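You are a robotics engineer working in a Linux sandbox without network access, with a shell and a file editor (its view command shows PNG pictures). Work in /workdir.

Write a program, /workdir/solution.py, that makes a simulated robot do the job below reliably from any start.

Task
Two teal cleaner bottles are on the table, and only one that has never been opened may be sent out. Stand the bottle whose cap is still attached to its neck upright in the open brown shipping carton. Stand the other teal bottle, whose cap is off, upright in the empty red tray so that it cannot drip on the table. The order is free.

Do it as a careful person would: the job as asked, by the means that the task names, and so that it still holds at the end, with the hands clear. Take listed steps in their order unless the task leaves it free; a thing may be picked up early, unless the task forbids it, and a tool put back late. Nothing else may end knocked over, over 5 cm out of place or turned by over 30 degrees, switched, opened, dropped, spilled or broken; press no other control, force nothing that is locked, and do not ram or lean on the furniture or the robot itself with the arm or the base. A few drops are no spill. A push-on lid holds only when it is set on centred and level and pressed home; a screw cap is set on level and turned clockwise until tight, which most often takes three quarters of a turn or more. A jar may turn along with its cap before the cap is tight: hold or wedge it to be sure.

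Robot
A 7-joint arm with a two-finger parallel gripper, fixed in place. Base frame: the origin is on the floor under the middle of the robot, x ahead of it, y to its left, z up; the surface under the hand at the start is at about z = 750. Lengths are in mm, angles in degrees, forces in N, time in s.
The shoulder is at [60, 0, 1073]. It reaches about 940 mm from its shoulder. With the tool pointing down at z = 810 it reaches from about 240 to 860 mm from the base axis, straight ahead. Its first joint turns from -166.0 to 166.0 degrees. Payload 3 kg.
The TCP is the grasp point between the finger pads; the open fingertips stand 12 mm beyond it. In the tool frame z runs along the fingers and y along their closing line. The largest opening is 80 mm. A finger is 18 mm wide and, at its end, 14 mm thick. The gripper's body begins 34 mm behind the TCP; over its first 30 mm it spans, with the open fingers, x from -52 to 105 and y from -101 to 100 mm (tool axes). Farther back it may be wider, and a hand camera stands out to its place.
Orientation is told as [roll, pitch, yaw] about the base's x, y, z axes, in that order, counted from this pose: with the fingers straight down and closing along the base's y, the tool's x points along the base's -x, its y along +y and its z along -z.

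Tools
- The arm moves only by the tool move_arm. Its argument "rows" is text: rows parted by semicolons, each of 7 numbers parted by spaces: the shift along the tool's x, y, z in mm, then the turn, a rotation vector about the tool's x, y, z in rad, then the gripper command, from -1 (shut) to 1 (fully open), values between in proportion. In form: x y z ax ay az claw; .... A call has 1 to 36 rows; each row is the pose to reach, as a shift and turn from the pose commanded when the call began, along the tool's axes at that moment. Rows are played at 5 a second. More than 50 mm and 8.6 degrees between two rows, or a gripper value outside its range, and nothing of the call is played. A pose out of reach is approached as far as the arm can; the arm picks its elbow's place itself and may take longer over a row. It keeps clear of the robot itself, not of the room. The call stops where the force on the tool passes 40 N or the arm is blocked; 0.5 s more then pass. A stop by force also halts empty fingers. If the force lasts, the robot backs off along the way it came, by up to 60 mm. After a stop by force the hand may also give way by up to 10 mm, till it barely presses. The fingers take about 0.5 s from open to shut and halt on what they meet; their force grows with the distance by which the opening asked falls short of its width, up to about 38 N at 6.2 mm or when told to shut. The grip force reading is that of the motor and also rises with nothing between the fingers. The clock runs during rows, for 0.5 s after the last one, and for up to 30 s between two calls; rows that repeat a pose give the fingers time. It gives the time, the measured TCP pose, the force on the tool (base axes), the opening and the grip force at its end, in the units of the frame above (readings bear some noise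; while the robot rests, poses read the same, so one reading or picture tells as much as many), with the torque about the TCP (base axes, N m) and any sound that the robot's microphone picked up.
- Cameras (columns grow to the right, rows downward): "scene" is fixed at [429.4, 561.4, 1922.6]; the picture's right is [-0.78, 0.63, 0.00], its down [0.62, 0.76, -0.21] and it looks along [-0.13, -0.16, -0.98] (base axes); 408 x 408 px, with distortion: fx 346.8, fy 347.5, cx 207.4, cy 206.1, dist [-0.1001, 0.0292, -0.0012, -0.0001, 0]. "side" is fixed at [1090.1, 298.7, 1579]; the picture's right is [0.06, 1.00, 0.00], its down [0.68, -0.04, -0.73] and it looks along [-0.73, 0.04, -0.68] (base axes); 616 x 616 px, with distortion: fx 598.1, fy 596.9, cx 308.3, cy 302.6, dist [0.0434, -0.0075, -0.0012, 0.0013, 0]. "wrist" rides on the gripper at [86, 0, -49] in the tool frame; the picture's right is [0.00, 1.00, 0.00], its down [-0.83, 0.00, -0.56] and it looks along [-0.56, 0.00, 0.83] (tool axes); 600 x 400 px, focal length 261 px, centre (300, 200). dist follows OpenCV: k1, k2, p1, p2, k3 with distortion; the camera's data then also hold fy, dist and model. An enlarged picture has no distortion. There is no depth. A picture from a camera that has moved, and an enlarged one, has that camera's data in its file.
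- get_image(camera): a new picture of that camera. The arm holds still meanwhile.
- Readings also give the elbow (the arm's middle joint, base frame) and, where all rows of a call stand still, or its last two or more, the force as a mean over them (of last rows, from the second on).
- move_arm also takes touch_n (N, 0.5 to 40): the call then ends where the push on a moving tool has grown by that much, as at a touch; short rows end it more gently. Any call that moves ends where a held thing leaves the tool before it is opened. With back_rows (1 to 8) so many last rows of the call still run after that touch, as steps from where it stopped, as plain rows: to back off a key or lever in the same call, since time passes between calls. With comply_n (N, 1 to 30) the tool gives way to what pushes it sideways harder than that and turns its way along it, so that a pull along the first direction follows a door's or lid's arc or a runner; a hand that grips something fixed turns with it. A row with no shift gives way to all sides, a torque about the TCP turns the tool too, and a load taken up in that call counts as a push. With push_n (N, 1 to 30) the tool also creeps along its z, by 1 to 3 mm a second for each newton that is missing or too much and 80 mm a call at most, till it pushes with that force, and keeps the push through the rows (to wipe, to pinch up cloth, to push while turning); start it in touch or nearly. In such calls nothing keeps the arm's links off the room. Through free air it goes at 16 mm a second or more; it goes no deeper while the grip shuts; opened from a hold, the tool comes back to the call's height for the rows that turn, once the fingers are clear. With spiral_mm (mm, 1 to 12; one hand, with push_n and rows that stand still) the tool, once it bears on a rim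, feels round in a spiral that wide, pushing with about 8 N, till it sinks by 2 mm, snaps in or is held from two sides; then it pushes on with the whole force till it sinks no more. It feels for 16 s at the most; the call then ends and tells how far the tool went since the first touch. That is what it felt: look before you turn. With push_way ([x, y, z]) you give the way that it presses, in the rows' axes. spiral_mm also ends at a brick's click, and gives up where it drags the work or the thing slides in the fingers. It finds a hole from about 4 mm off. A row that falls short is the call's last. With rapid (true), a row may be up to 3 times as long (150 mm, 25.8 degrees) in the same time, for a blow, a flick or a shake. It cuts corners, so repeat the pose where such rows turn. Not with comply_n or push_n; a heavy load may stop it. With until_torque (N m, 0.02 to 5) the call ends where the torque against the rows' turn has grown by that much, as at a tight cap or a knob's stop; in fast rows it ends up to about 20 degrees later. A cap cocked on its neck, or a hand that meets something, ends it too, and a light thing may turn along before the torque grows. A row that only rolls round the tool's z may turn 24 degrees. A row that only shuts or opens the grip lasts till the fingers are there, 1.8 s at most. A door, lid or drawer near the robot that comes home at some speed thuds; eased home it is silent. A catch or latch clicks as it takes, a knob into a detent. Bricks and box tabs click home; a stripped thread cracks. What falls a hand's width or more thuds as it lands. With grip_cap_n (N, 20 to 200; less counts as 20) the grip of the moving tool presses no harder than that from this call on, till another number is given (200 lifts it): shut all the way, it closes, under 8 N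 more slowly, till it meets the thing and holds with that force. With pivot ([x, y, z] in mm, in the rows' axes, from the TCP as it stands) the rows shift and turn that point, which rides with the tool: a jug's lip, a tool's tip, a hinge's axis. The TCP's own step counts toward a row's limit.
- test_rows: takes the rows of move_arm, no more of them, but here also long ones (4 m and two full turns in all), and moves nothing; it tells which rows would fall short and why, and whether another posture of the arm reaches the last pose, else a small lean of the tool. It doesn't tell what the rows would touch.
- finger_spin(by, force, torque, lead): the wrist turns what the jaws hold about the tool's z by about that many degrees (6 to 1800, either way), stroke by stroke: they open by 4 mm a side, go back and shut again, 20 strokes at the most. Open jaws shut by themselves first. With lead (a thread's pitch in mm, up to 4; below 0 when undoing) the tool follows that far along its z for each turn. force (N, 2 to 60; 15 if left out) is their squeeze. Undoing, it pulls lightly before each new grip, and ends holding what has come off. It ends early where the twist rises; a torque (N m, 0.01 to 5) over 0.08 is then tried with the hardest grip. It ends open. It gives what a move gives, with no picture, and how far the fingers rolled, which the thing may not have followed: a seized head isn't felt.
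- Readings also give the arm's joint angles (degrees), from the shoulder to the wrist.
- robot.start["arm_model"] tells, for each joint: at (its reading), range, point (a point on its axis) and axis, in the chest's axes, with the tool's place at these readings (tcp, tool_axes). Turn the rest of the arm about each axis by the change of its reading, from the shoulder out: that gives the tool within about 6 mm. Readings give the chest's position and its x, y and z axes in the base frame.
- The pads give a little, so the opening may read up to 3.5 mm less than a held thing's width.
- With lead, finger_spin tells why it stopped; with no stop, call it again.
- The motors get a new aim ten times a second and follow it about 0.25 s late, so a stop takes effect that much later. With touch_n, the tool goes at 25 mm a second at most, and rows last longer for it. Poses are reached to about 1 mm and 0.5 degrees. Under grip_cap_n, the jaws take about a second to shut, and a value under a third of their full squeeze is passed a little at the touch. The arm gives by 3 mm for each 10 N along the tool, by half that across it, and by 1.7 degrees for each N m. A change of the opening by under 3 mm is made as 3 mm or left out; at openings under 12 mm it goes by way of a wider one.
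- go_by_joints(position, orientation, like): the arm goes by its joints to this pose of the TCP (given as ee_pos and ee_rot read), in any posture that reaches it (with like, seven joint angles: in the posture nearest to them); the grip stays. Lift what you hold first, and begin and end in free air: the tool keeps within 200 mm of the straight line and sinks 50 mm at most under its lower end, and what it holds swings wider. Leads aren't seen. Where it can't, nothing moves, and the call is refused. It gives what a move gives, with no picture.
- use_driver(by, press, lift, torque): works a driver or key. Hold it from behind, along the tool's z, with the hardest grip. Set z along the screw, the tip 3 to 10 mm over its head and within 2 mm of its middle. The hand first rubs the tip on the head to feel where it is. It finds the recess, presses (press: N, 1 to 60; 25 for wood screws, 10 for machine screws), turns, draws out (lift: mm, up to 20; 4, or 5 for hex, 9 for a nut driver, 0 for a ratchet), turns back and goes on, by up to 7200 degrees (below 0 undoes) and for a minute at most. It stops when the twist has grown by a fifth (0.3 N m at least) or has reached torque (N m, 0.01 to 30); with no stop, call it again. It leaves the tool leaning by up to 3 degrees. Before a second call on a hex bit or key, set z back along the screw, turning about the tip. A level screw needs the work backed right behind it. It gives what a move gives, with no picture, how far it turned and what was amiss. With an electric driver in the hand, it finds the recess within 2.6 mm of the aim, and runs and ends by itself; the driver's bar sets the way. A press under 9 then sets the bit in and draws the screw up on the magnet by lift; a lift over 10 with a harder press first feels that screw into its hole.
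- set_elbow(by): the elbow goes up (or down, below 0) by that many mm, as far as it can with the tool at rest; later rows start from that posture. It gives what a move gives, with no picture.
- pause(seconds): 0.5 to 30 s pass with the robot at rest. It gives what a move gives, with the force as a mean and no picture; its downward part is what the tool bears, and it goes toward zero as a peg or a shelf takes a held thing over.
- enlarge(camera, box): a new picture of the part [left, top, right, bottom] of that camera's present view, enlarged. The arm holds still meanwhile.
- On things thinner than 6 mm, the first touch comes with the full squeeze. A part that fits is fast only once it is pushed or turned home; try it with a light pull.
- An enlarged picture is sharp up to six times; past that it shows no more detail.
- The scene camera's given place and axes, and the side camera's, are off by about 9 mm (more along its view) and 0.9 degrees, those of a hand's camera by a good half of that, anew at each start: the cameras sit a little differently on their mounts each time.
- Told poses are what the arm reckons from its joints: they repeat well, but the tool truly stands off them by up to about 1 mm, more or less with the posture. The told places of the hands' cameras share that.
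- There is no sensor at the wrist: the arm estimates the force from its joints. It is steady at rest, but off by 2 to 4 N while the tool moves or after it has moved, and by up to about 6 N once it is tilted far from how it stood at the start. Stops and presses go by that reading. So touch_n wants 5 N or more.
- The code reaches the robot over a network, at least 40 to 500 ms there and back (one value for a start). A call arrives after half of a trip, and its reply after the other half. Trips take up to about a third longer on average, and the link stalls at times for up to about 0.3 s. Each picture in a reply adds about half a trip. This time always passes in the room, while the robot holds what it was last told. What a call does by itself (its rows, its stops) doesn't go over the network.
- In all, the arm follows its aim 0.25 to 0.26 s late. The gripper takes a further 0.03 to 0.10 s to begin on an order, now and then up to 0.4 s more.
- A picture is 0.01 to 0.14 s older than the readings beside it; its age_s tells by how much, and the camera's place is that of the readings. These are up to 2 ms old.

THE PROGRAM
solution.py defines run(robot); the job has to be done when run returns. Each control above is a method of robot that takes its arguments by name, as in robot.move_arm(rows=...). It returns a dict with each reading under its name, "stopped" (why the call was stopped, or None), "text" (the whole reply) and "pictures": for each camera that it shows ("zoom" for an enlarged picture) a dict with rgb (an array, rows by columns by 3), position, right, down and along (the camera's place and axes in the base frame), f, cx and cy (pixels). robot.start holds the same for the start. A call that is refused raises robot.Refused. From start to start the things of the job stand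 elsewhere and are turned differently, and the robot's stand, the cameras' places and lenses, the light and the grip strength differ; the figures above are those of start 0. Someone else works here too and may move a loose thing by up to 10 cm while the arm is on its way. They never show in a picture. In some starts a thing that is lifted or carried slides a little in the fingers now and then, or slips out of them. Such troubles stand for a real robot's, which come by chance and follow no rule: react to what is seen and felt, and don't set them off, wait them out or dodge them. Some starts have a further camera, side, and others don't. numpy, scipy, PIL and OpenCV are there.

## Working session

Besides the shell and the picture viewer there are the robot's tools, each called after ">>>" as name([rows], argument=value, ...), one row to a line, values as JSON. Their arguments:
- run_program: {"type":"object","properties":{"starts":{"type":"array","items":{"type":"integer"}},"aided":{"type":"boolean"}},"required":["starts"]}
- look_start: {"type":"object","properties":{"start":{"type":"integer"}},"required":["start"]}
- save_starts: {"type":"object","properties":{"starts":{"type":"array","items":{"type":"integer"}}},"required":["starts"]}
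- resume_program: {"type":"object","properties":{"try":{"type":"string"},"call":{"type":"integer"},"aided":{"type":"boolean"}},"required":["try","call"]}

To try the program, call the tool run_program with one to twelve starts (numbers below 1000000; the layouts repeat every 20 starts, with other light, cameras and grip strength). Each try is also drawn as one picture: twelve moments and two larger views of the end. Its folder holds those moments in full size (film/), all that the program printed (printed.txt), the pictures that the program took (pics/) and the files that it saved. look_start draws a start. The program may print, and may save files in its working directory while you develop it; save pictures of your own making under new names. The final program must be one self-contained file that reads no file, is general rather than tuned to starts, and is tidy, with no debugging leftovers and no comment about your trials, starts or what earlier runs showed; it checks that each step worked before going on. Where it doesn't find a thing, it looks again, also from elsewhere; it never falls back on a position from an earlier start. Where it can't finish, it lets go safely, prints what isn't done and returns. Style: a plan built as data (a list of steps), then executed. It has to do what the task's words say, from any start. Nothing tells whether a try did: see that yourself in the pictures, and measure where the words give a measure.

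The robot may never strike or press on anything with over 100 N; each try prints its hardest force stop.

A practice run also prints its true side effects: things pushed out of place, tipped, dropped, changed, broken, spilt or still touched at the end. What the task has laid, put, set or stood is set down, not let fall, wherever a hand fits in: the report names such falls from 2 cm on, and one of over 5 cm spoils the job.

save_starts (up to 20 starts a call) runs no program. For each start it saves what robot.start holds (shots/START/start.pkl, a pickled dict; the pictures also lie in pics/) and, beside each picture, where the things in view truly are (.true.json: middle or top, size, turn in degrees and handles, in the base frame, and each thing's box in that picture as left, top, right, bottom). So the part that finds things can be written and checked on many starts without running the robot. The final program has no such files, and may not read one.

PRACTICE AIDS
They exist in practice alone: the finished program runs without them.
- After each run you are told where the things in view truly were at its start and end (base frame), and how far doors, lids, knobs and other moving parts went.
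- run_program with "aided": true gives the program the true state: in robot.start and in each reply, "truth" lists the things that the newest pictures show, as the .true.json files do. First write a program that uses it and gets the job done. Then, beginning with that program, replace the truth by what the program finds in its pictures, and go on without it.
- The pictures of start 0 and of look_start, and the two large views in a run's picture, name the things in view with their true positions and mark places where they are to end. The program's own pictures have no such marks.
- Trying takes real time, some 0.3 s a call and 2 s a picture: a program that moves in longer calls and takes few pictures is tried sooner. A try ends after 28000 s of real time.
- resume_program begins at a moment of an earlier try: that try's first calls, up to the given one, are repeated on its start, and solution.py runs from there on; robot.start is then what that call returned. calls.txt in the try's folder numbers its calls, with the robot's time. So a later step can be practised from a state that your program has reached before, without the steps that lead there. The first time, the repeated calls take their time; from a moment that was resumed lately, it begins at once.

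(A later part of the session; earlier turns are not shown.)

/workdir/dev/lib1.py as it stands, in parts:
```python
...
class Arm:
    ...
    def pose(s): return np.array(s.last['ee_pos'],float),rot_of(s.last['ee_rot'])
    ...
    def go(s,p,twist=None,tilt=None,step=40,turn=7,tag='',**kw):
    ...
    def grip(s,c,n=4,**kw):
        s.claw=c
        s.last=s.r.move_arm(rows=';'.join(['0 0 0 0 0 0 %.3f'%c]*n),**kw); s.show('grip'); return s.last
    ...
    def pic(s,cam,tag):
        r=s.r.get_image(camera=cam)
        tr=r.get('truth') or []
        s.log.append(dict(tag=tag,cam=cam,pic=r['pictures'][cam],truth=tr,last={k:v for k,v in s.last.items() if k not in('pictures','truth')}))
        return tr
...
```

```bash
cd /workdir; ls; ls dev runs | head -150; cat dev/lib1.py; cat dev/aided2.py
```

```text
dev
pics
runs
shots
solution.py
start0
view
dev:
aided1.py
aided2.py
cal_test.py
col.py
data.py
exp1.py
exp2.py
exp3.py
exp4.py
exp5.py
fitprof.py
lib0.py
lib1.py
prof.pkl
prof.py
show1.py
show2.py
sil.py

runs:
002_start0
003_start0
003_start11
003_start14
004_start1
004_start2
004_start20
004_start3
004_start4
004_start5
004_start6
004_start7
005_start3
006_start3
007_start10
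007_start12
007_start13
007_start15
007_start16
007_start17
007_start18
007_start19
007_start8
007_start9
008_start1
008_start15
008_start2
008_start4
008_start5
008_start6
008_start8
008_start9
009_start5
010_start12
010_start19
010_start3
import numpy as np, cv2, pickle, time
from scipy.spatial.transform import Rotation as Rot
R0=np.diag([-1.,1.,-1.])
SH=np.array([60.,0,1073])
def rz(a): return Rot.from_euler('z',a,degrees=True).as_matrix()
def ry(a): return Rot.from_euler('y',a,degrees=True).as_matrix()
def rot_of(e): return Rot.from_euler('xyz',e,degrees=True).as_matrix()@R0
def bearing(p): return np.degrees(np.arctan2(p[1]-SH[1],p[0]-SH[0]))
def handR(h,t): return rz(h)@ry(-t)@rz(180)@R0
def wrap(a,lo=-180): return (a-lo)%360+lo
def stretch(p,t):
    t=np.radians(t); r=np.hypot(p[0]-60,p[1])
    return np.hypot(r-207*np.sin(t)-88*np.cos(t),p[2]+207*np.cos(t)-88*np.sin(t)-1073)
LOG=open('log.txt','w')
def say(*a): print(*a,file=LOG,flush=True)
class Arm:
    def __init__(s,robot):
        s.r=robot; s.last=robot.start; s.claw=1.; s.log=[]
    def pose(s): return np.array(s.last['ee_pos'],float),rot_of(s.last['ee_rot'])
    def state(s):
        p,R=s.pose()
        y=R[:,1]; h=np.degrees(np.arctan2(y[1],y[0]))+90
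        f=rz(h)[:,0]; t=np.degrees(np.arctan2(R[:,2]@f,-R[2,2]))
        return np.r_[p,wrap(h-bearing(p),-315),t]
    def go(s,p,twist=None,tilt=None,step=40,turn=7,tag='',**kw):
        a=s.state(); b=np.r_[p,a[3] if twist is None else twist,a[4] if tilt is None else tilt]
        ang=np.hypot(b[3]+bearing(b)-a[3]-bearing(a),b[4]-a[4])
        n=int(np.ceil(max(1,np.linalg.norm(b[:3]-a[:3])/step,ang/turn)))
        pts=[a+(b-a)*k/n for k in range(1,n+1)]
        while pts:
            part,pts=pts[:22 if ang>150 else 35],pts[22 if ang>150 else 35:]
            if not pts: part.append(part[-1])
            p0,Ra=s.pose()
            rows=[np.r_[Ra.T@(q[:3]-p0),Rot.from_matrix(Ra.T@handR(bearing(q)+q[3],q[4])).as_rotvec(),s.claw] for q in part]
            s.last=s.r.move_arm(rows=';'.join(' '.join('%.4f'%v for v in r) for r in rows),**kw)
            if s.last['stopped']: break
        s.show(tag+' err %.1f'%np.linalg.norm(s.pose()[0]-b[:3])); return s.last
    def grip(s,c,n=4,**kw):
        s.claw=c
        s.last=s.r.move_arm(rows=';'.join(['0 0 0 0 0 0 %.3f'%c]*n),**kw); s.show('grip'); return s.last
    def show(s,tag):
        l=s.last
        extra=[x for x in l['text'].split('\n') if x.split(':')[0] not in ('time_s','ee_pos','ee_rot','wrist_force','moment','width','gripper_force','joint angles','elbow','joints allow a turn about the tool\'s z of','chest position','chest axes','mean force')]
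        say(tag,l['time_s'],np.round(s.state()).tolist(),'F',l['wrist_force'],'w',l['width'],l['gripper_force'],np.round(l['joint angles']).tolist(),extra)
    def pic(s,cam,tag):
        r=s.r.get_image(camera=cam)
        tr=r.get('truth') or []
        s.log.append(dict(tag=tag,cam=cam,pic=r['pictures'][cam],truth=tr,last={k:v for k,v in s.last.items() if k not in('pictures','truth')}))
        return tr
def things(tr,old=None):
    o=dict(old or {})
    bs=[t for t in tr if t['name']=='cleaner bottle']
    lids=[t for t in tr if t['name']=='lid' and t['centre'][2]>900]
    for t in tr:
        if 'top' in t: o['carton' if 'carton' in t['name'] else 'tray']=np.r_[t['top'][:2],750,t['yaw'],0]
    for name,b in zip(('capped','open'),bs): 
        if len(bs)==2: o[name]=np.r_[b['centre'],b['yaw'],b['tilt']]
    for k in o:
        if old and k in old and np.abs(o[k]-old[k])[:2].max()>4: say('   CHANGED',k,old[k],o[k])
    return o
def polar(r,b,z): return np.array([60+r*np.cos(np.radians(b)),r*np.sin(np.radians(b)),z])
def run(robot):
    a=Arm(robot)
    try: job(a,robot)
    finally: pickle.dump(a.log,open('log.pkl','wb'))
def look(a,xy,tag,o):
    r=np.hypot(xy[0]-60,xy[1]); b=bearing(xy)
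    a.go(polar(min(r-40,640),b,1200),-15,20 if r<700 else 35,tag='look')
    return things(a.pic('wrist',tag),o)
import numpy as np, cv2, pickle, time
from scipy.spatial.transform import Rotation as Rot
R0=np.diag([-1.,1.,-1.])
SH=np.array([60.,0,1073])
def rz(a): return Rot.from_euler('z',a,degrees=True).as_matrix()
def ry(a): return Rot.from_euler('y',a,degrees=True).as_matrix()
def rot_of(e): return Rot.from_euler('xyz',e,degrees=True).as_matrix()@R0
def bearing(p): return np.degrees(np.arctan2(p[1]-SH[1],p[0]-SH[0]))
def handR(h,t): return rz(h)@ry(-t)@rz(180)@R0
def wrap(a,lo=-180): return (a-lo)%360+lo
def stretch(p,t):
    t=np.radians(t); r=np.hypot(p[0]-60,p[1])
    return np.hypot(r-207*np.sin(t)-88*np.cos(t),p[2]+207*np.cos(t)-88*np.sin(t)-1073)
LOG=open('log.txt','w')
def say(*a): print(*a,file=LOG,flush=True)
class Arm:
    def __init__(s,robot):
        s.r=robot; s.last=robot.start; s.claw=1.; s.log=[]
    def pose(s): return np.array(s.last['ee_pos'],float),rot_of(s.last['ee_rot'])
    def state(s):
        p,R=s.pose()
        y=R[:,1]; h=np.degrees(np.arctan2(y[1],y[0]))+90
        f=rz(h)[:,0]; t=np.degrees(np.arctan2(R[:,2]@f,-R[2,2]))
        return np.r_[p,wrap(h-bearing(p),-315),t]
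    def go(s,p,twist=None,tilt=None,step=40,turn=7,tag='',**kw):
        a=s.state(); b=np.r_[p,a[3] if twist is None else twist,a[4] if tilt is None else tilt]
        ang=np.hypot(b[3]+bearing(b)-a[3]-bearing(a),b[4]-a[4])
        n=int(np.ceil(max(1,np.linalg.norm(b[:3]-a[:3])/step,ang/turn)))
        pts=[a+(b-a)*k/n for k in range(1,n+1)]
        while pts:
            part,pts=pts[:22 if ang>150 else 35],pts[22 if ang>150 else 35:]
            if not pts: part.append(part[-1])
            p0,Ra=s.pose()
            rows=[np.r_[Ra.T@(q[:3]-p0),Rot.from_matrix(Ra.T@handR(bearing(q)+q[3],q[4])).as_rotvec(),s.claw] for q in part]
            s.last=s.r.move_arm(rows=';'.join(' '.join('%.4f'%v for v in r) for r in rows),**kw)
            if s.last['stopped']: break
        s.show(tag+' err %.1f'%np.linalg.norm(s.pose()[0]-b[:3])); return s.last
    def grip(s,c,n=4,**kw):
        s.claw=c
        s.last=s.r.move_arm(rows=';'.join(['0 0 0 0 0 0 %.3f'%c]*n),**kw); s.show('grip'); return s.last
    def show(s,tag):
        l=s.last
        extra=[x for x in l['text'].split('\n') if x.split(':')[0] not in ('time_s','ee_pos','ee_rot','wrist_force','moment','width','gripper_force','joint angles','elbow','joints allow a turn about the tool\'s z of','chest position','chest axes','mean force')]
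        say(tag,l['time_s'],np.round(s.state()).tolist(),'F',l['wrist_force'],'w',l['width'],l['gripper_force'],np.round(l['joint angles']).tolist(),extra)
    def pic(s,cam,tag):
        r=s.r.get_image(camera=cam)
        tr=r.get('truth') or []
        s.log.append(dict(tag=tag,cam=cam,pic=r['pictures'][cam],truth=tr,last={k:v for k,v in s.last.items() if k not in('pictures','truth')}))
        return tr
def things(tr,old=None):
    o=dict(old or {})
    bs=[t for t in tr if t['name']=='cleaner bottle']
    lids=[t for t in tr if t['name']=='lid' and t['centre'][2]>900]
    for t in tr:
        if 'top' in t: o['carton' if 'carton' in t['name'] else 'tray']=np.r_[t['top'][:2],750,t['yaw'],0]
    for name,b in zip(('capped','open'),bs): 
        if len(bs)==2: o[name]=np.r_[b['centre'],b['yaw'],b['tilt']]
    for k in o:
        if old and k in old and np.abs(o[k]-old[k])[:2].max()>4: say('   CHANGED',k,old[k],o[k])
    return o
def polar(r,b,z): return np.array([60+r*np.cos(np.radians(b)),r*np.sin(np.radians(b)),z])
def run(robot):
    a=Arm(robot)
    try: job(a,robot)
    finally: pickle.dump(a.log,open('log.pkl','wb'))
def look(a,xy,tag,o):
    r=np.hypot(xy[0]-60,xy[1]); b=bearing(xy)
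    a.go(polar(min(r-40,640),b,1200),-15,20 if r<700 else 35,tag='look')
    return things(a.pic('wrist',tag),o)

def job(a,robot):
    o=things(robot.start['truth']); o0=dict(o)
    p=a.pose()[0]
    a.go([p[0],p[1],1180],tag='rise')
    b=bearing((o['capped']+o['open'])/2)
    a.go(polar(400,b,1250),-180,0,tag='cal'); o=things(a.pic('wrist','cal0'),o); o=things(a.pic('scene','scene'),o)
    a.go(polar(470,b,1250),-100,0,tag='cal'); o=things(a.pic('wrist','cal1'),o)
    a.go(polar(520,b,1250),-15,34,tag='cal'); o=things(a.pic('wrist','cal2'),o)
    for name,dest in (('capped','carton'),('open','tray')):
      o=look(a,o[dest],dest,o)
      for attempt in range(4):
        lift=205 if dest=='carton' else 80
        other=o['open' if name=='capped' else 'capped']
        d=o[dest][:2]-o[name][:2]; u=np.clip((other[:2]-o[name][:2])@d/(d@d),0,1)
        if u>0 and np.linalg.norm(o[name][:2]+u*d-other[:2])<105: lift=275
        gz=987
        tilt=next(t for t in range(0,50,5) if stretch(np.r_[o[dest][:2],gz+lift],t)<685 or t==45)
        say(name,'tilt',tilt,'lift',lift)
        a.go(np.r_[o[name][:2],1130],-15,0,tag='above'); o=things(a.pic('wrist',name+'_above'),o)
        for k in range(3):
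            was=o[name].copy()
            a.go(np.r_[o[name][:2],1040],-15,tilt,tag='pre'); o=things(a.pic('wrist',name+'_pre'),o)
            if np.abs(was-o[name])[:2].max()<3: break
        if attempt==0 and np.abs(o0[name]-o[name])[:2].max()>3: print('moved',name,o0[name],o[name])
        a.go(np.r_[o[name][:2],gz],step=15,tag='down')
        a.grip(-1); t0=a.last['time_s']
        xy=o[name][:2].copy()
        a.go(np.r_[xy,gz+lift],step=20,tag='lift')
        if a.last['width']>20:
            a.go(np.r_[o[dest][:2],gz+lift],step=20,turn=4,tag='carry'); o=things(a.pic('wrist',name+'_over'),o); say(o[name],a.pose()[0])
        if a.last['width']>20:
            a.go(np.r_[o[dest][:2],gz+25],step=15,tag='lower'); o=things(a.pic('wrist',name+'_low'),o); say(o[name],a.pose()[0])
        if a.last['width']>20:
            a.go(np.r_[o[dest][:2],gz-4],step=3,touch_n=8,tag='touch')
        lost=a.last['width']<20
        if lost:
            print('LOST',name,'after %.1f s'%(a.last['time_s']-t0),'at',np.round(a.pose()[0]-np.r_[xy,gz]),end=' ')
            robot.pause(seconds=2); o=things(a.pic('scene','lost'),o); a.pic('wrist','lost'); print(o[name])
        else: print('set',name,'z',a.pose()[0][2],'tilt',tilt,'lift',lift)
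        if not lost: a.grip((a.last["width"]+5)/40-1,n=5)
        a.grip(1,n=2)
        p=a.pose()[0]
        a.go(np.r_[p[:2],max(p[2],1080)],step=20,tag='up')
        r=np.hypot(p[0]-60,p[1])
        a.go(polar(min(r,640),bearing(p),1180),tag='clear'); o=things(a.pic('wrist',name+'_check'),o)
        if not lost or o[name][4]>10: break
    for k in ('carton','tray'):
        if np.abs(o0[k]-o[k])[:2].max()>3: print('moved',k,o0[k],o[k])
```

```bash
cd /workdir; cat dev/data.py; cat dev/sil.py; cat /tmp/tile.py; nproc; free -g; python3 -c "import cv2, scipy, numpy; print(cv2.__version__, scipy.__version__, numpy.__version__)"
```

```text
import pickle,glob,json,numpy as np,cv2
def axes(p): return np.array([p['right'],p['down'],p['along']],float).T
def project(p,P):
    c=(np.asarray(P,float)-p['position'])@axes(p)
    x,y=c[...,0]/c[...,2],c[...,1]/c[...,2]
    if 'dist' in p:
        k1,k2,p1,p2,k3=p['dist']; r=x*x+y*y; s=1+k1*r+k2*r*r+k3*r**3
        x,y=x*s+2*p1*x*y+p2*(r+2*x*x),y*s+p1*(r+2*y*y)+2*p2*x*y
    return np.stack([p['f']*x+p['cx'],p.get('fy',p['f'])*y+p['cy']],-1)
def parse(tr):
    o={}
    bs=[t for t in tr if t['name']=='cleaner bottle']
    for t in tr:
        if 'top' in t: o['carton' if 'carton' in t['name'] else 'tray']=np.r_[t['top'][:2],750,t['yaw'],0]
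    if len(bs)==2:
        for n,b in zip(('capped','open'),bs): o[n]=np.r_[b['centre'],b['yaw'],b['tilt']]
    return o
def runs(pat='../runs/00[347]_*/log.pkl'):
    for f in sorted(glob.glob(pat)):
        L=pickle.load(open(f,'rb')); o={}
        for l in L:
            o=dict(o); o.update(parse(l['truth'])); l['o']=o
        yield f.split('/')[-2],L
from data import *
from scipy.spatial.transform import Rotation as Rot
def teal(rgb):
    f=cv2.GaussianBlur(rgb.astype(np.float32),(0,0),0.6)
    r,g,b=f[...,0],f[...,1],f[...,2]
    cyan=(np.minimum(g,b)-r-0.8*np.maximum(b-g,0)-0.35*np.maximum(g-b,0))/(g+12)
    return np.clip((cyan-0.12)/0.2,0,1)
def ring(z,a,b,n,k=40):
    t=np.arange(k)*2*np.pi/k; c,s=np.cos(t),np.sin(t)
    return np.c_[a*np.sign(c)*abs(c)**(2/n),b*np.sign(s)*abs(s)**(2/n),np.full(k,z)]
def model(q,capped):
    R=lambda *rs:np.vstack([ring(*r) for r in rs])
    n=q['n']
    low=R((0,q['a0'],q['b0'],n),(10,q['a1'],q['b1'],n),(150,q['a2'],q['b2'],n))
    r3=(172,q['a3'],q['b3'],n); r4=(190,q['a4'],q['b4'],q['n4']); r5=(212,q['a5'],q['b5'],2.05); r6=(q['z6'],q['r6'],q['r6'],2)
    up=[R((150,q['a2'],q['b2'],n),r3,r4,r5),R(r5,r6)]
    up.append(R((q['zc0'],q['rc'],q['rc'],2),(q['zc1'],q['rc'],q['rc'],2)) if capped else R(r6,(q['zm'],q['r6'],q['r6'],2)))
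    if capped: up.append(R(r6,(q['zc0'],q['r6'],q['r6'],2)))
    return low,up
Q=dict(n=2.5,n4=2.3,a0=46,b0=27,a1=50,b1=31,a2=50,b2=31,a3=48,b3=30,a4=38,b4=26,a5=25,b5=21,z6=224,r6=17.5,zm=234,rc=20,zc0=227,zc1=251)
S=2
def shifted(p,x):
    A=axes(p); B=A@Rot.from_rotvec(np.radians(x[3:])).as_matrix()
    return dict(p,position=p['position']+A@x[:3],right=B[:,0],down=B[:,1],along=B[:,2])
def draw(cv,p,pts,val,org=(0,0)):
    uv=(project(p,pts)*S-0.5-org)*16
    cv2.fillConvexPoly(cv,cv2.convexHull(np.round(np.clip(uv,-1e5,1e5)).astype(np.int32)),val,8,4)
def place(m,o):
    R=Rot.from_euler('z',o[3],degrees=True).as_matrix(); c=np.r_[o[:2],o[2]-124]
    return m[0]@R.T+c,[u@R.T+c for u in m[1]]
def prep(p,closed=False):
    t=teal(p['rgb']); dark=p['rgb'].max(2)<28
    w1=2*t-1; w1[dark]=0.0; w0=1.15*t-.15
    w1[278:,:215]=0; w1[278:,385:]=0;w0[278:,:215]=0; w0[278:,385:]=0
    return cv2.resize(w1,None,fx=S,fy=S),cv2.resize(w0,None,fx=S,fy=S)
def score(p,W,bottles):
    allp=np.vstack([np.vstack([b[0]]+b[1]) for b in bottles]); uv=project(p,allp)*S
    lo=np.clip(uv.min(0)-2,0,[1199,799]).astype(int); hi=np.clip(uv.max(0)+3,lo+1,[1200,800]).astype(int)
    c=np.zeros((hi-lo)[::-1],np.uint8); d=c.copy()
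    for b in bottles:
        draw(c,p,b[0],1,lo)
        for u in b[1]: draw(d,p,u,1,lo); 
    c[d>0]=0
    sl=np.s_[lo[1]:hi[1],lo[0]:hi[0]]
    return (cv2.mean(W[0][sl],d)[0]*cv2.countNonZero(d)+cv2.mean(W[1][sl],c)[0]*cv2.countNonZero(c))/S/S
def climb(f,x,step,levels):
    x=np.array(x,float); step=np.array(step,float); best=f(x)
    for _ in range(levels):
        for it in range(20):
            x0=x.copy()
            for i in range(len(x)):
                for s in (1,-1):
                    y=x.copy(); y[i]+=s*step[i]; v=f(y)
                    if v>best: x,best=y,v; break
            if (x==x0).all(): break
            y=2*x-x0; v=f(y)
            if v>best: x,best=y,v
        step/=2
    return x,best
import sys,cv2,numpy as np
out=sys.argv[1]; cols=int(sys.argv[2]); w=int(sys.argv[3])
ims=[]
for f in sys.argv[4:]:
    im=cv2.imread(f)
    im=cv2.resize(im,(w,int(w*im.shape[0]/im.shape[1])),interpolation=cv2.INTER_AREA if w<im.shape[1] else cv2.INTER_CUBIC)
    cv2.putText(im,'/'.join(f.split('/')[-3:]).replace('/pics','').replace('.png','')[-30:],(5,18),0,0.55,(0,255,255),2)
    ims.append(im)
while len(ims)%cols: ims.append(np.zeros_like(ims[0]))
rows=[]
for r in range(0,len(ims),cols):
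    h=max(i.shape[0] for i in ims[r:r+cols])
    rows.append(np.hstack([np.pad(i,((0,h-i.shape[0]),(0,0),(0,0))) for i in ims[r:r+cols]]))
cv2.imwrite(out,np.vstack(rows))
2
               total        used        free      shared  buff/cache   available
Mem:               3           0           3           0           0           3
Swap:              0           0           0
4.12.0 1.16.1 2.3.5
```

```bash
cd /workdir; ls runs/007_start12 runs/007_start12/pics; cat runs/010_start12/log.txt | tail -30 | cut -c1-260; cat runs/010_start12/printed.txt | tail -20; python3 /tmp/tile.py view/a.png 3 600 runs/007_start12/pics/*wrist*.png
```

```text
runs/007_start12:
calls.txt
film
film.png
log.pkl
log.txt
pics
printed.txt
solution.py

runs/007_start12/pics:
000_scene.json
000_scene.png
000_side.json
000_side.png
000_wrist.json
000_wrist.png
003_wrist.json
003_wrist.png
004_scene.json
004_scene.png
006_wrist.json
006_wrist.png
009_wrist.json
009_wrist.png
011_wrist.json
011_wrist.png
014_wrist.json
014_wrist.png
016_wrist.json
016_wrist.png
023_wrist.json
023_wrist.png
025_wrist.json
025_wrist.png
033_wrist.json
033_wrist.png
035_wrist.json
035_wrist.png
038_wrist.json
038_wrist.png
040_wrist.json
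040_wrist.png
046_scene.json
046_scene.png
047_wrist.json
047_wrist.png
051_wrist.json
051_wrist.png
054_wrist.json
054_wrist.png
056_wrist.json
056_wrist.png
062_wrist.json
062_wrist.png
065_scene.json
065_scene.png
066_wrist.json
066_wrist.png
070_wrist.json
070_wrist.png
073_wrist.json
073_wrist.png
075_wrist.json
075_wrist.png
081_wrist.json
081_wrist.png
084_scene.json
084_scene.png
085_wrist.json
085_wrist.png
089_wrist.json
089_wrist.png
092_wrist.json
092_wrist.png
094_wrist.json
094_wrist.png
100_wrist.json
100_wrist.png
103_wrist.json
103_wrist.png
110_wrist.json
110_wrist.png
 err 0.6 145.4 [374.0, 398.0, 1057.0, -136.0, 0.0] F [-1.2, -0.3, -4.4] w 39.2 27.1 [34.0, -6.0, 17.0, 128.0, 2.0, 58.0, -46.0] []
 err 0.4 146.7 [391.0, 386.0, 1057.0, -136.0, 0.0] F [-2.1, 1.6, -3.3] w 39.2 26.9 [33.0, -6.0, 16.0, 127.0, 2.0, 58.0, -46.0] []
 err 0.8 147.9 [375.0, 398.0, 1058.0, -135.0, 0.0] F [0.2, -1.0, -3.0] w 39.2 27.1 [34.0, -6.0, 18.0, 128.0, 2.0, 58.0, -46.0] []
 err 0.9 149.5 [375.0, 398.0, 1009.0, -136.0, 0.0] F [-0.8, 0.3, -2.2] w 39.2 27.1 [34.0, -2.0, 18.0, 131.0, 1.0, 51.0, -45.0] []
 err 13.2 151.8 [375.0, 399.0, 993.0, -136.0, 0.0] F [-1.1, -0.3, -1.9] w 39.2 26.7 [34.0, -1.0, 18.0, 132.0, 1.0, 49.0, -45.0] ["stopped in row 8: the force on the tool changed by as much as was asked; the commanded pose now lies on the row's line, as far alo
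grip 153.4 [375.0, 399.0, 993.0, -136.0, 0.0] F [-1.3, -0.4, -0.2] w 44.0 0.0 [34.0, -1.0, 18.0, 132.0, 1.0, 49.0, -45.0] []
grip 154.4 [375.0, 399.0, 993.0, -136.0, -0.0] F [-1.1, -0.8, 0.2] w 80.1 0.2 [34.0, -1.0, 18.0, 132.0, 1.0, 49.0, -45.0] []
 err 0.3 155.7 [375.0, 399.0, 1070.0, -136.0, -0.0] F [-0.8, 0.5, -0.7] w 80.1 0.1 [34.0, -7.0, 18.0, 126.0, 3.0, 60.0, -46.0] []
 err 0.6 156.9 [376.0, 397.0, 1060.0, -135.0, 0.0] F [-0.7, 0.5, 0.5] w 80.1 0.0 [33.0, -6.0, 18.0, 127.0, 2.0, 59.0, -46.0] []
 err 0.4 158.7 [376.0, 397.0, 971.0, -135.0, 0.0] F [-0.4, -0.8, 0.1] w 80.1 0.1 [33.0, 1.0, 18.0, 133.0, -1.0, 46.0, -44.0] []
grip 160.4 [376.0, 397.0, 971.0, -135.0, 0.0] F [-0.1, -0.9, 0.1] w 38.9 26.8 [33.0, 1.0, 18.0, 133.0, -1.0, 46.0, -44.0] []
 err 0.4 162.0 [376.0, 397.0, 1043.0, -135.0, 0.0] F [-0.7, 0.2, -3.3] w 38.9 26.7 [33.0, -5.0, 18.0, 129.0, 2.0, 57.0, -46.0] []
 err 0.6 163.0 [393.0, 385.0, 1043.0, -135.0, 0.0] F [-0.8, 0.3, -3.7] w 38.9 27.4 [32.0, -5.0, 17.0, 128.0, 1.0, 56.0, -46.0] []
 err 0.9 164.3 [375.0, 397.0, 1042.0, -136.0, 0.0] F [0.0, 0.0, -3.0] w 38.9 26.4 [33.0, -5.0, 18.0, 129.0, 2.0, 56.0, -46.0] []
 err 0.8 165.7 [377.0, 398.0, 996.0, -135.0, 0.0] F [-0.8, 0.5, -1.8] w 38.9 26.5 [33.0, -1.0, 19.0, 132.0, 0.0, 50.0, -45.0] []
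 err 5.5 168.8 [376.0, 398.0, 971.0, -136.0, 0.0] F [0.1, 0.4, -2.5] w 38.9 26.9 [33.0, 1.0, 19.0, 133.0, -1.0, 46.0, -44.0] ["stopped in row 12: the force on the tool changed by as much as was asked; the commanded pose now lies on the row's line, as far along
grip 170.3 [376.0, 398.0, 971.0, -136.0, 0.0] F [-0.1, 0.2, 0.1] w 44.0 0.0 [33.0, 1.0, 19.0, 133.0, -1.0, 46.0, -44.0] []
grip 171.3 [376.0, 398.0, 971.0, -136.0, 0.0] F [0.0, 0.2, 0.1] w 79.9 0.0 [33.0, 1.0, 19.0, 133.0, -1.0, 46.0, -44.0] []
 err 0.5 172.7 [376.0, 398.0, 1070.0, -136.0, 0.0] F [-1.5, -1.0, -0.9] w 79.9 0.1 [32.0, -7.0, 18.0, 126.0, 2.0, 60.0, -46.0] []
 err 1.0 174.1 [377.0, 398.0, 1059.0, -135.0, -0.0] F [-1.8, 1.1, 0.9] w 79.9 0.0 [32.0, -6.0, 18.0, 127.0, 2.0, 59.0, -46.0] []
 err 1.1 175.7 [378.0, 398.0, 986.0, -135.0, -0.0] F [-1.9, -0.8, -0.4] w 79.9 0.1 [32.0, -0.0, 19.0, 133.0, 0.0, 48.0, -45.0] []
grip 177.4 [377.0, 398.0, 986.0, -135.0, -0.0] F [-1.9, -0.7, -0.5] w 38.5 27.2 [32.0, -0.0, 19.0, 133.0, 0.0, 48.0, -45.0] []
 err 0.2 179.0 [377.0, 398.0, 1057.0, -135.0, -0.0] F [-0.9, -0.2, -4.1] w 39.2 27.2 [32.0, -6.0, 19.0, 128.0, 2.0, 58.0, -46.0] []
 err 0.8 180.1 [393.0, 386.0, 1056.0, -136.0, 0.0] F [-1.0, 0.7, -2.8] w 39.2 27.1 [31.0, -6.0, 18.0, 127.0, 2.0, 58.0, -46.0] []
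 err 0.6 181.1 [377.0, 398.0, 1057.0, -135.0, 0.0] F [-0.6, -1.3, -2.6] w 39.2 27.6 [32.0, -6.0, 19.0, 127.0, 2.0, 58.0, -46.0] []
 err 0.3 182.6 [377.0, 398.0, 1010.0, -135.0, 0.0] F [-0.7, 1.2, -3.0] w 39.2 27.0 [32.0, -2.0, 19.0, 131.0, 1.0, 52.0, -45.0] []
 err 13.5 185.0 [377.0, 398.0, 994.0, -135.0, 0.0] F [-1.2, 0.7, -2.8] w 39.2 27.2 [32.0, -1.0, 19.0, 132.0, 0.0, 49.0, -45.0] ["stopped in row 9: the force on the tool changed by as much as was asked; the commanded pose now lies on the row's line, as far alon
grip 186.7 [377.0, 398.0, 993.0, -135.0, 0.0] F [-1.4, 0.2, -1.0] w 44.0 0.1 [32.0, -1.0, 19.0, 132.0, 0.0, 49.0, -45.0] []
grip 187.7 [377.0, 398.0, 993.0, -135.0, -0.0] F [-1.0, 0.1, -2.0] w 80.1 0.1 [32.0, -1.0, 19.0, 132.0, 0.0, 49.0, -45.0] []
 err 0.7 188.9 [377.0, 398.0, 1071.0, -135.0, 0.0] F [-1.9, -0.1, -1.5] w 80.1 0.0 [32.0, -7.0, 19.0, 126.0, 2.0, 60.0, -46.0] ['heard: thud']
open 968 LOST 3.1s | 984 LOST 6.1s | 968 held w 40>37 slid 9 | 984 LOST 1.4s | 968 LOST 1.3s | 984 held w 34>34 slid 3
capped 971 held w 39>39 slid 0 | 985 held w 38>38 slid 8 | 971 held w 39>39 slid 0 | 985 held w 38>39 slid 8 | 971 held w 39>39 slid 0 | 985 held w 38>39 slid 8
```

View /workdir/view/a.png

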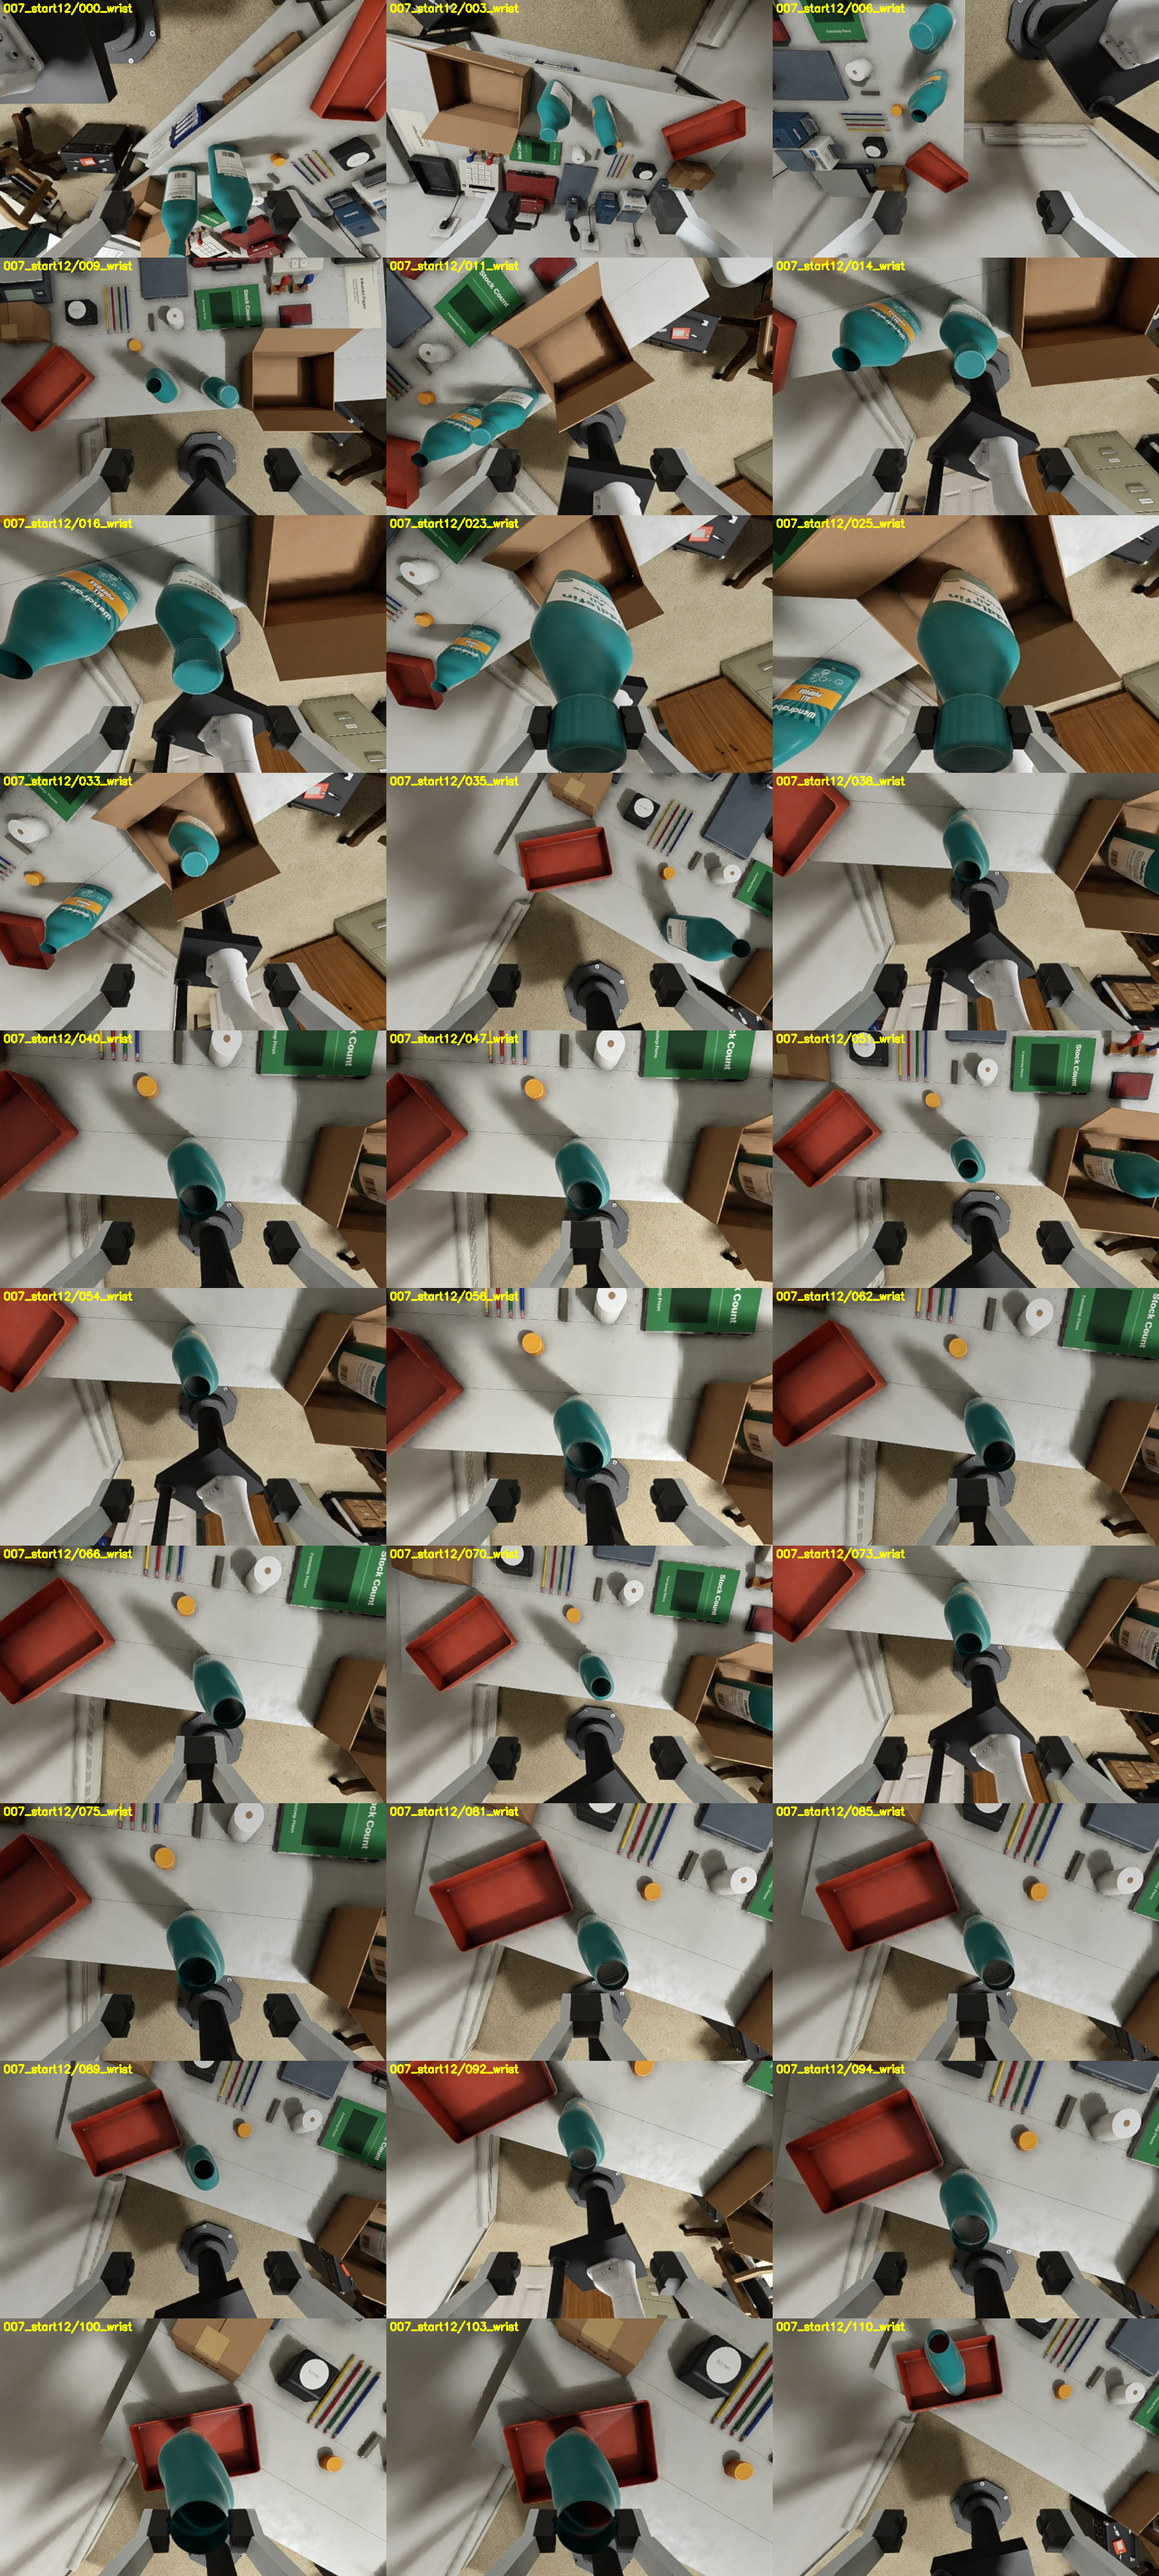

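```bash
cd /workdir; cat dev/exp5.py; ls runs/010_start12 runs/010_start12/film runs/010_start12/pics; tail -20 runs/010_start12/calls.txt | cut -c1-200
```

```text
def job(a,robot):
    o=things(robot.start['truth'])
    p=a.pose()[0]
    a.go([p[0],p[1],1150],tag='rise')
    for name in ('open','capped'):
        out=[]
        for gz in ((968,984)*3 if name=='open' else (971,985)*3):
            o=things(a.pic('scene','s'),o)
            if o[name][4]>5: break
            tw=wrap(o[name][3]-bearing(o[name]),-170); tw=tw-180 if tw>10 else tw
            xy=o[name][:2].copy()
            a.go(np.r_[xy,1060],tw,0)
            a.go(np.r_[xy,gz],step=20); a.grip(-1,n=3); w=a.last['width']; t0=a.last['time_s']
            d=o['tray' if name=='open' else 'carton'][:2]-xy; d=d/np.linalg.norm(d)*(70 if name=='open' else 20)
            for q in (np.r_[xy,gz+72],np.r_[xy+d,gz+72],np.r_[xy,gz+72],np.r_[xy,gz+25]):
                if a.last['width']>20: a.go(q,step=20)
            if a.last['width']>20:
                a.go(np.r_[xy,gz-5],step=3,touch_n=8)
            if a.last['width']>20:
                out.append('%d held w %.0f>%.0f slid %.0f'%(gz,w,a.last['width'],a.pose()[0][2]-gz)); a.grip((a.last["width"]+5)/40-1,n=4)
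            else:
                out.append('%d LOST %.1fs'%(gz,a.last['time_s']-t0)); robot.pause(seconds=2)
            a.grip(1,n=1); p=a.pose()[0]
            a.go(np.r_[p[:2],1070])
        print(name,' | '.join(out))
runs/010_start12:
calls.txt
film
film.png
log.pkl
log.txt
pics
printed.txt
solution.py

runs/010_start12/film:
00_0s.png
01_14s.png
02_29s.png
03_45s.png
04_60s.png
05_77s.png
06_94s.png
07_106s.png
08_122s.png
09_139s.png
10_164s.png
11_189s.png

runs/010_start12/pics:
000_scene.json
000_scene.png
000_side.json
000_side.png
000_wrist.json
000_wrist.png
002_scene.json
002_scene.png
013_scene.json
013_scene.png
026_scene.json
026_scene.png
040_scene.json
040_scene.png
049_scene.json
049_scene.png
058_scene.json
058_scene.png
072_scene.json
072_scene.png
087_scene.json
087_scene.png
101_scene.json
101_scene.png
115_scene.json
115_scene.png
128_scene.json
128_scene.png
141_scene.json
141_scene.png
114 162.0 s move_arm
115 163.0 s move_arm
116 164.3 s move_arm
117 165.7 s move_arm
118 168.8 s move_arm
119 170.3 s move_arm
120 171.3 s move_arm
121 172.7 s move_arm
122 172.9 s get_image
123 174.1 s move_arm
124 175.7 s move_arm
125 177.4 s move_arm
126 179.0 s move_arm
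127 180.1 s move_arm
128 181.1 s move_arm
129 182.6 s move_arm
130 185.0 s move_arm
131 186.7 s move_arm
132 187.7 s move_arm
133 188.9 s move_arm
```

View /workdir/runs/010_start12/film.png

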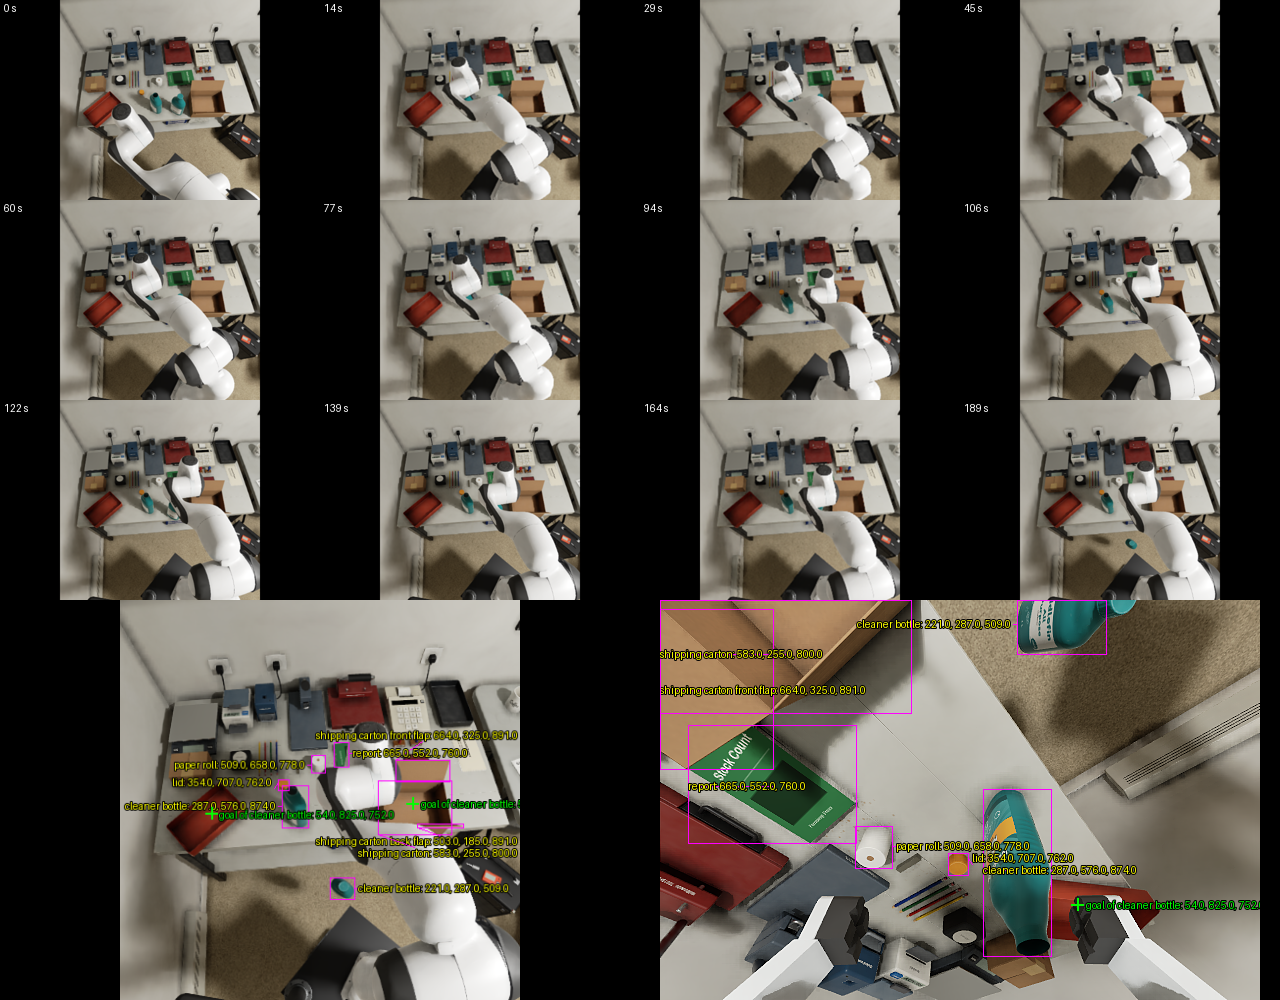

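```bash
cd /workdir; cat > dev/exp6.py <<'E'
def job(a,robot):
    def st(tag):
        tr=a.pic('wrist',tag)
        print(tag,a.last['ee_pos'],a.last['width'],a.last['wrist_force'],[(t['centre'],t['yaw'],t['tilt']) for t in tr if t['name']=='cleaner bottle'])
    a.claw=-1
    st('gripped'); p=a.pose()[0]
    for dz in (5,15,40,72,25):
        a.go(p+[0,0,dz],step=20); st('dz%d'%dz)
    a.go(p+[0,0,-5],step=3,touch_n=8); st('touch')
    a.grip(-1,n=3); st('wait')
    a.go(p+[0,0,-5],step=3,touch_n=12); st('touch2')
E
cat dev/lib1.py dev/exp6.py > solution.py
```

```text
(no output)
```

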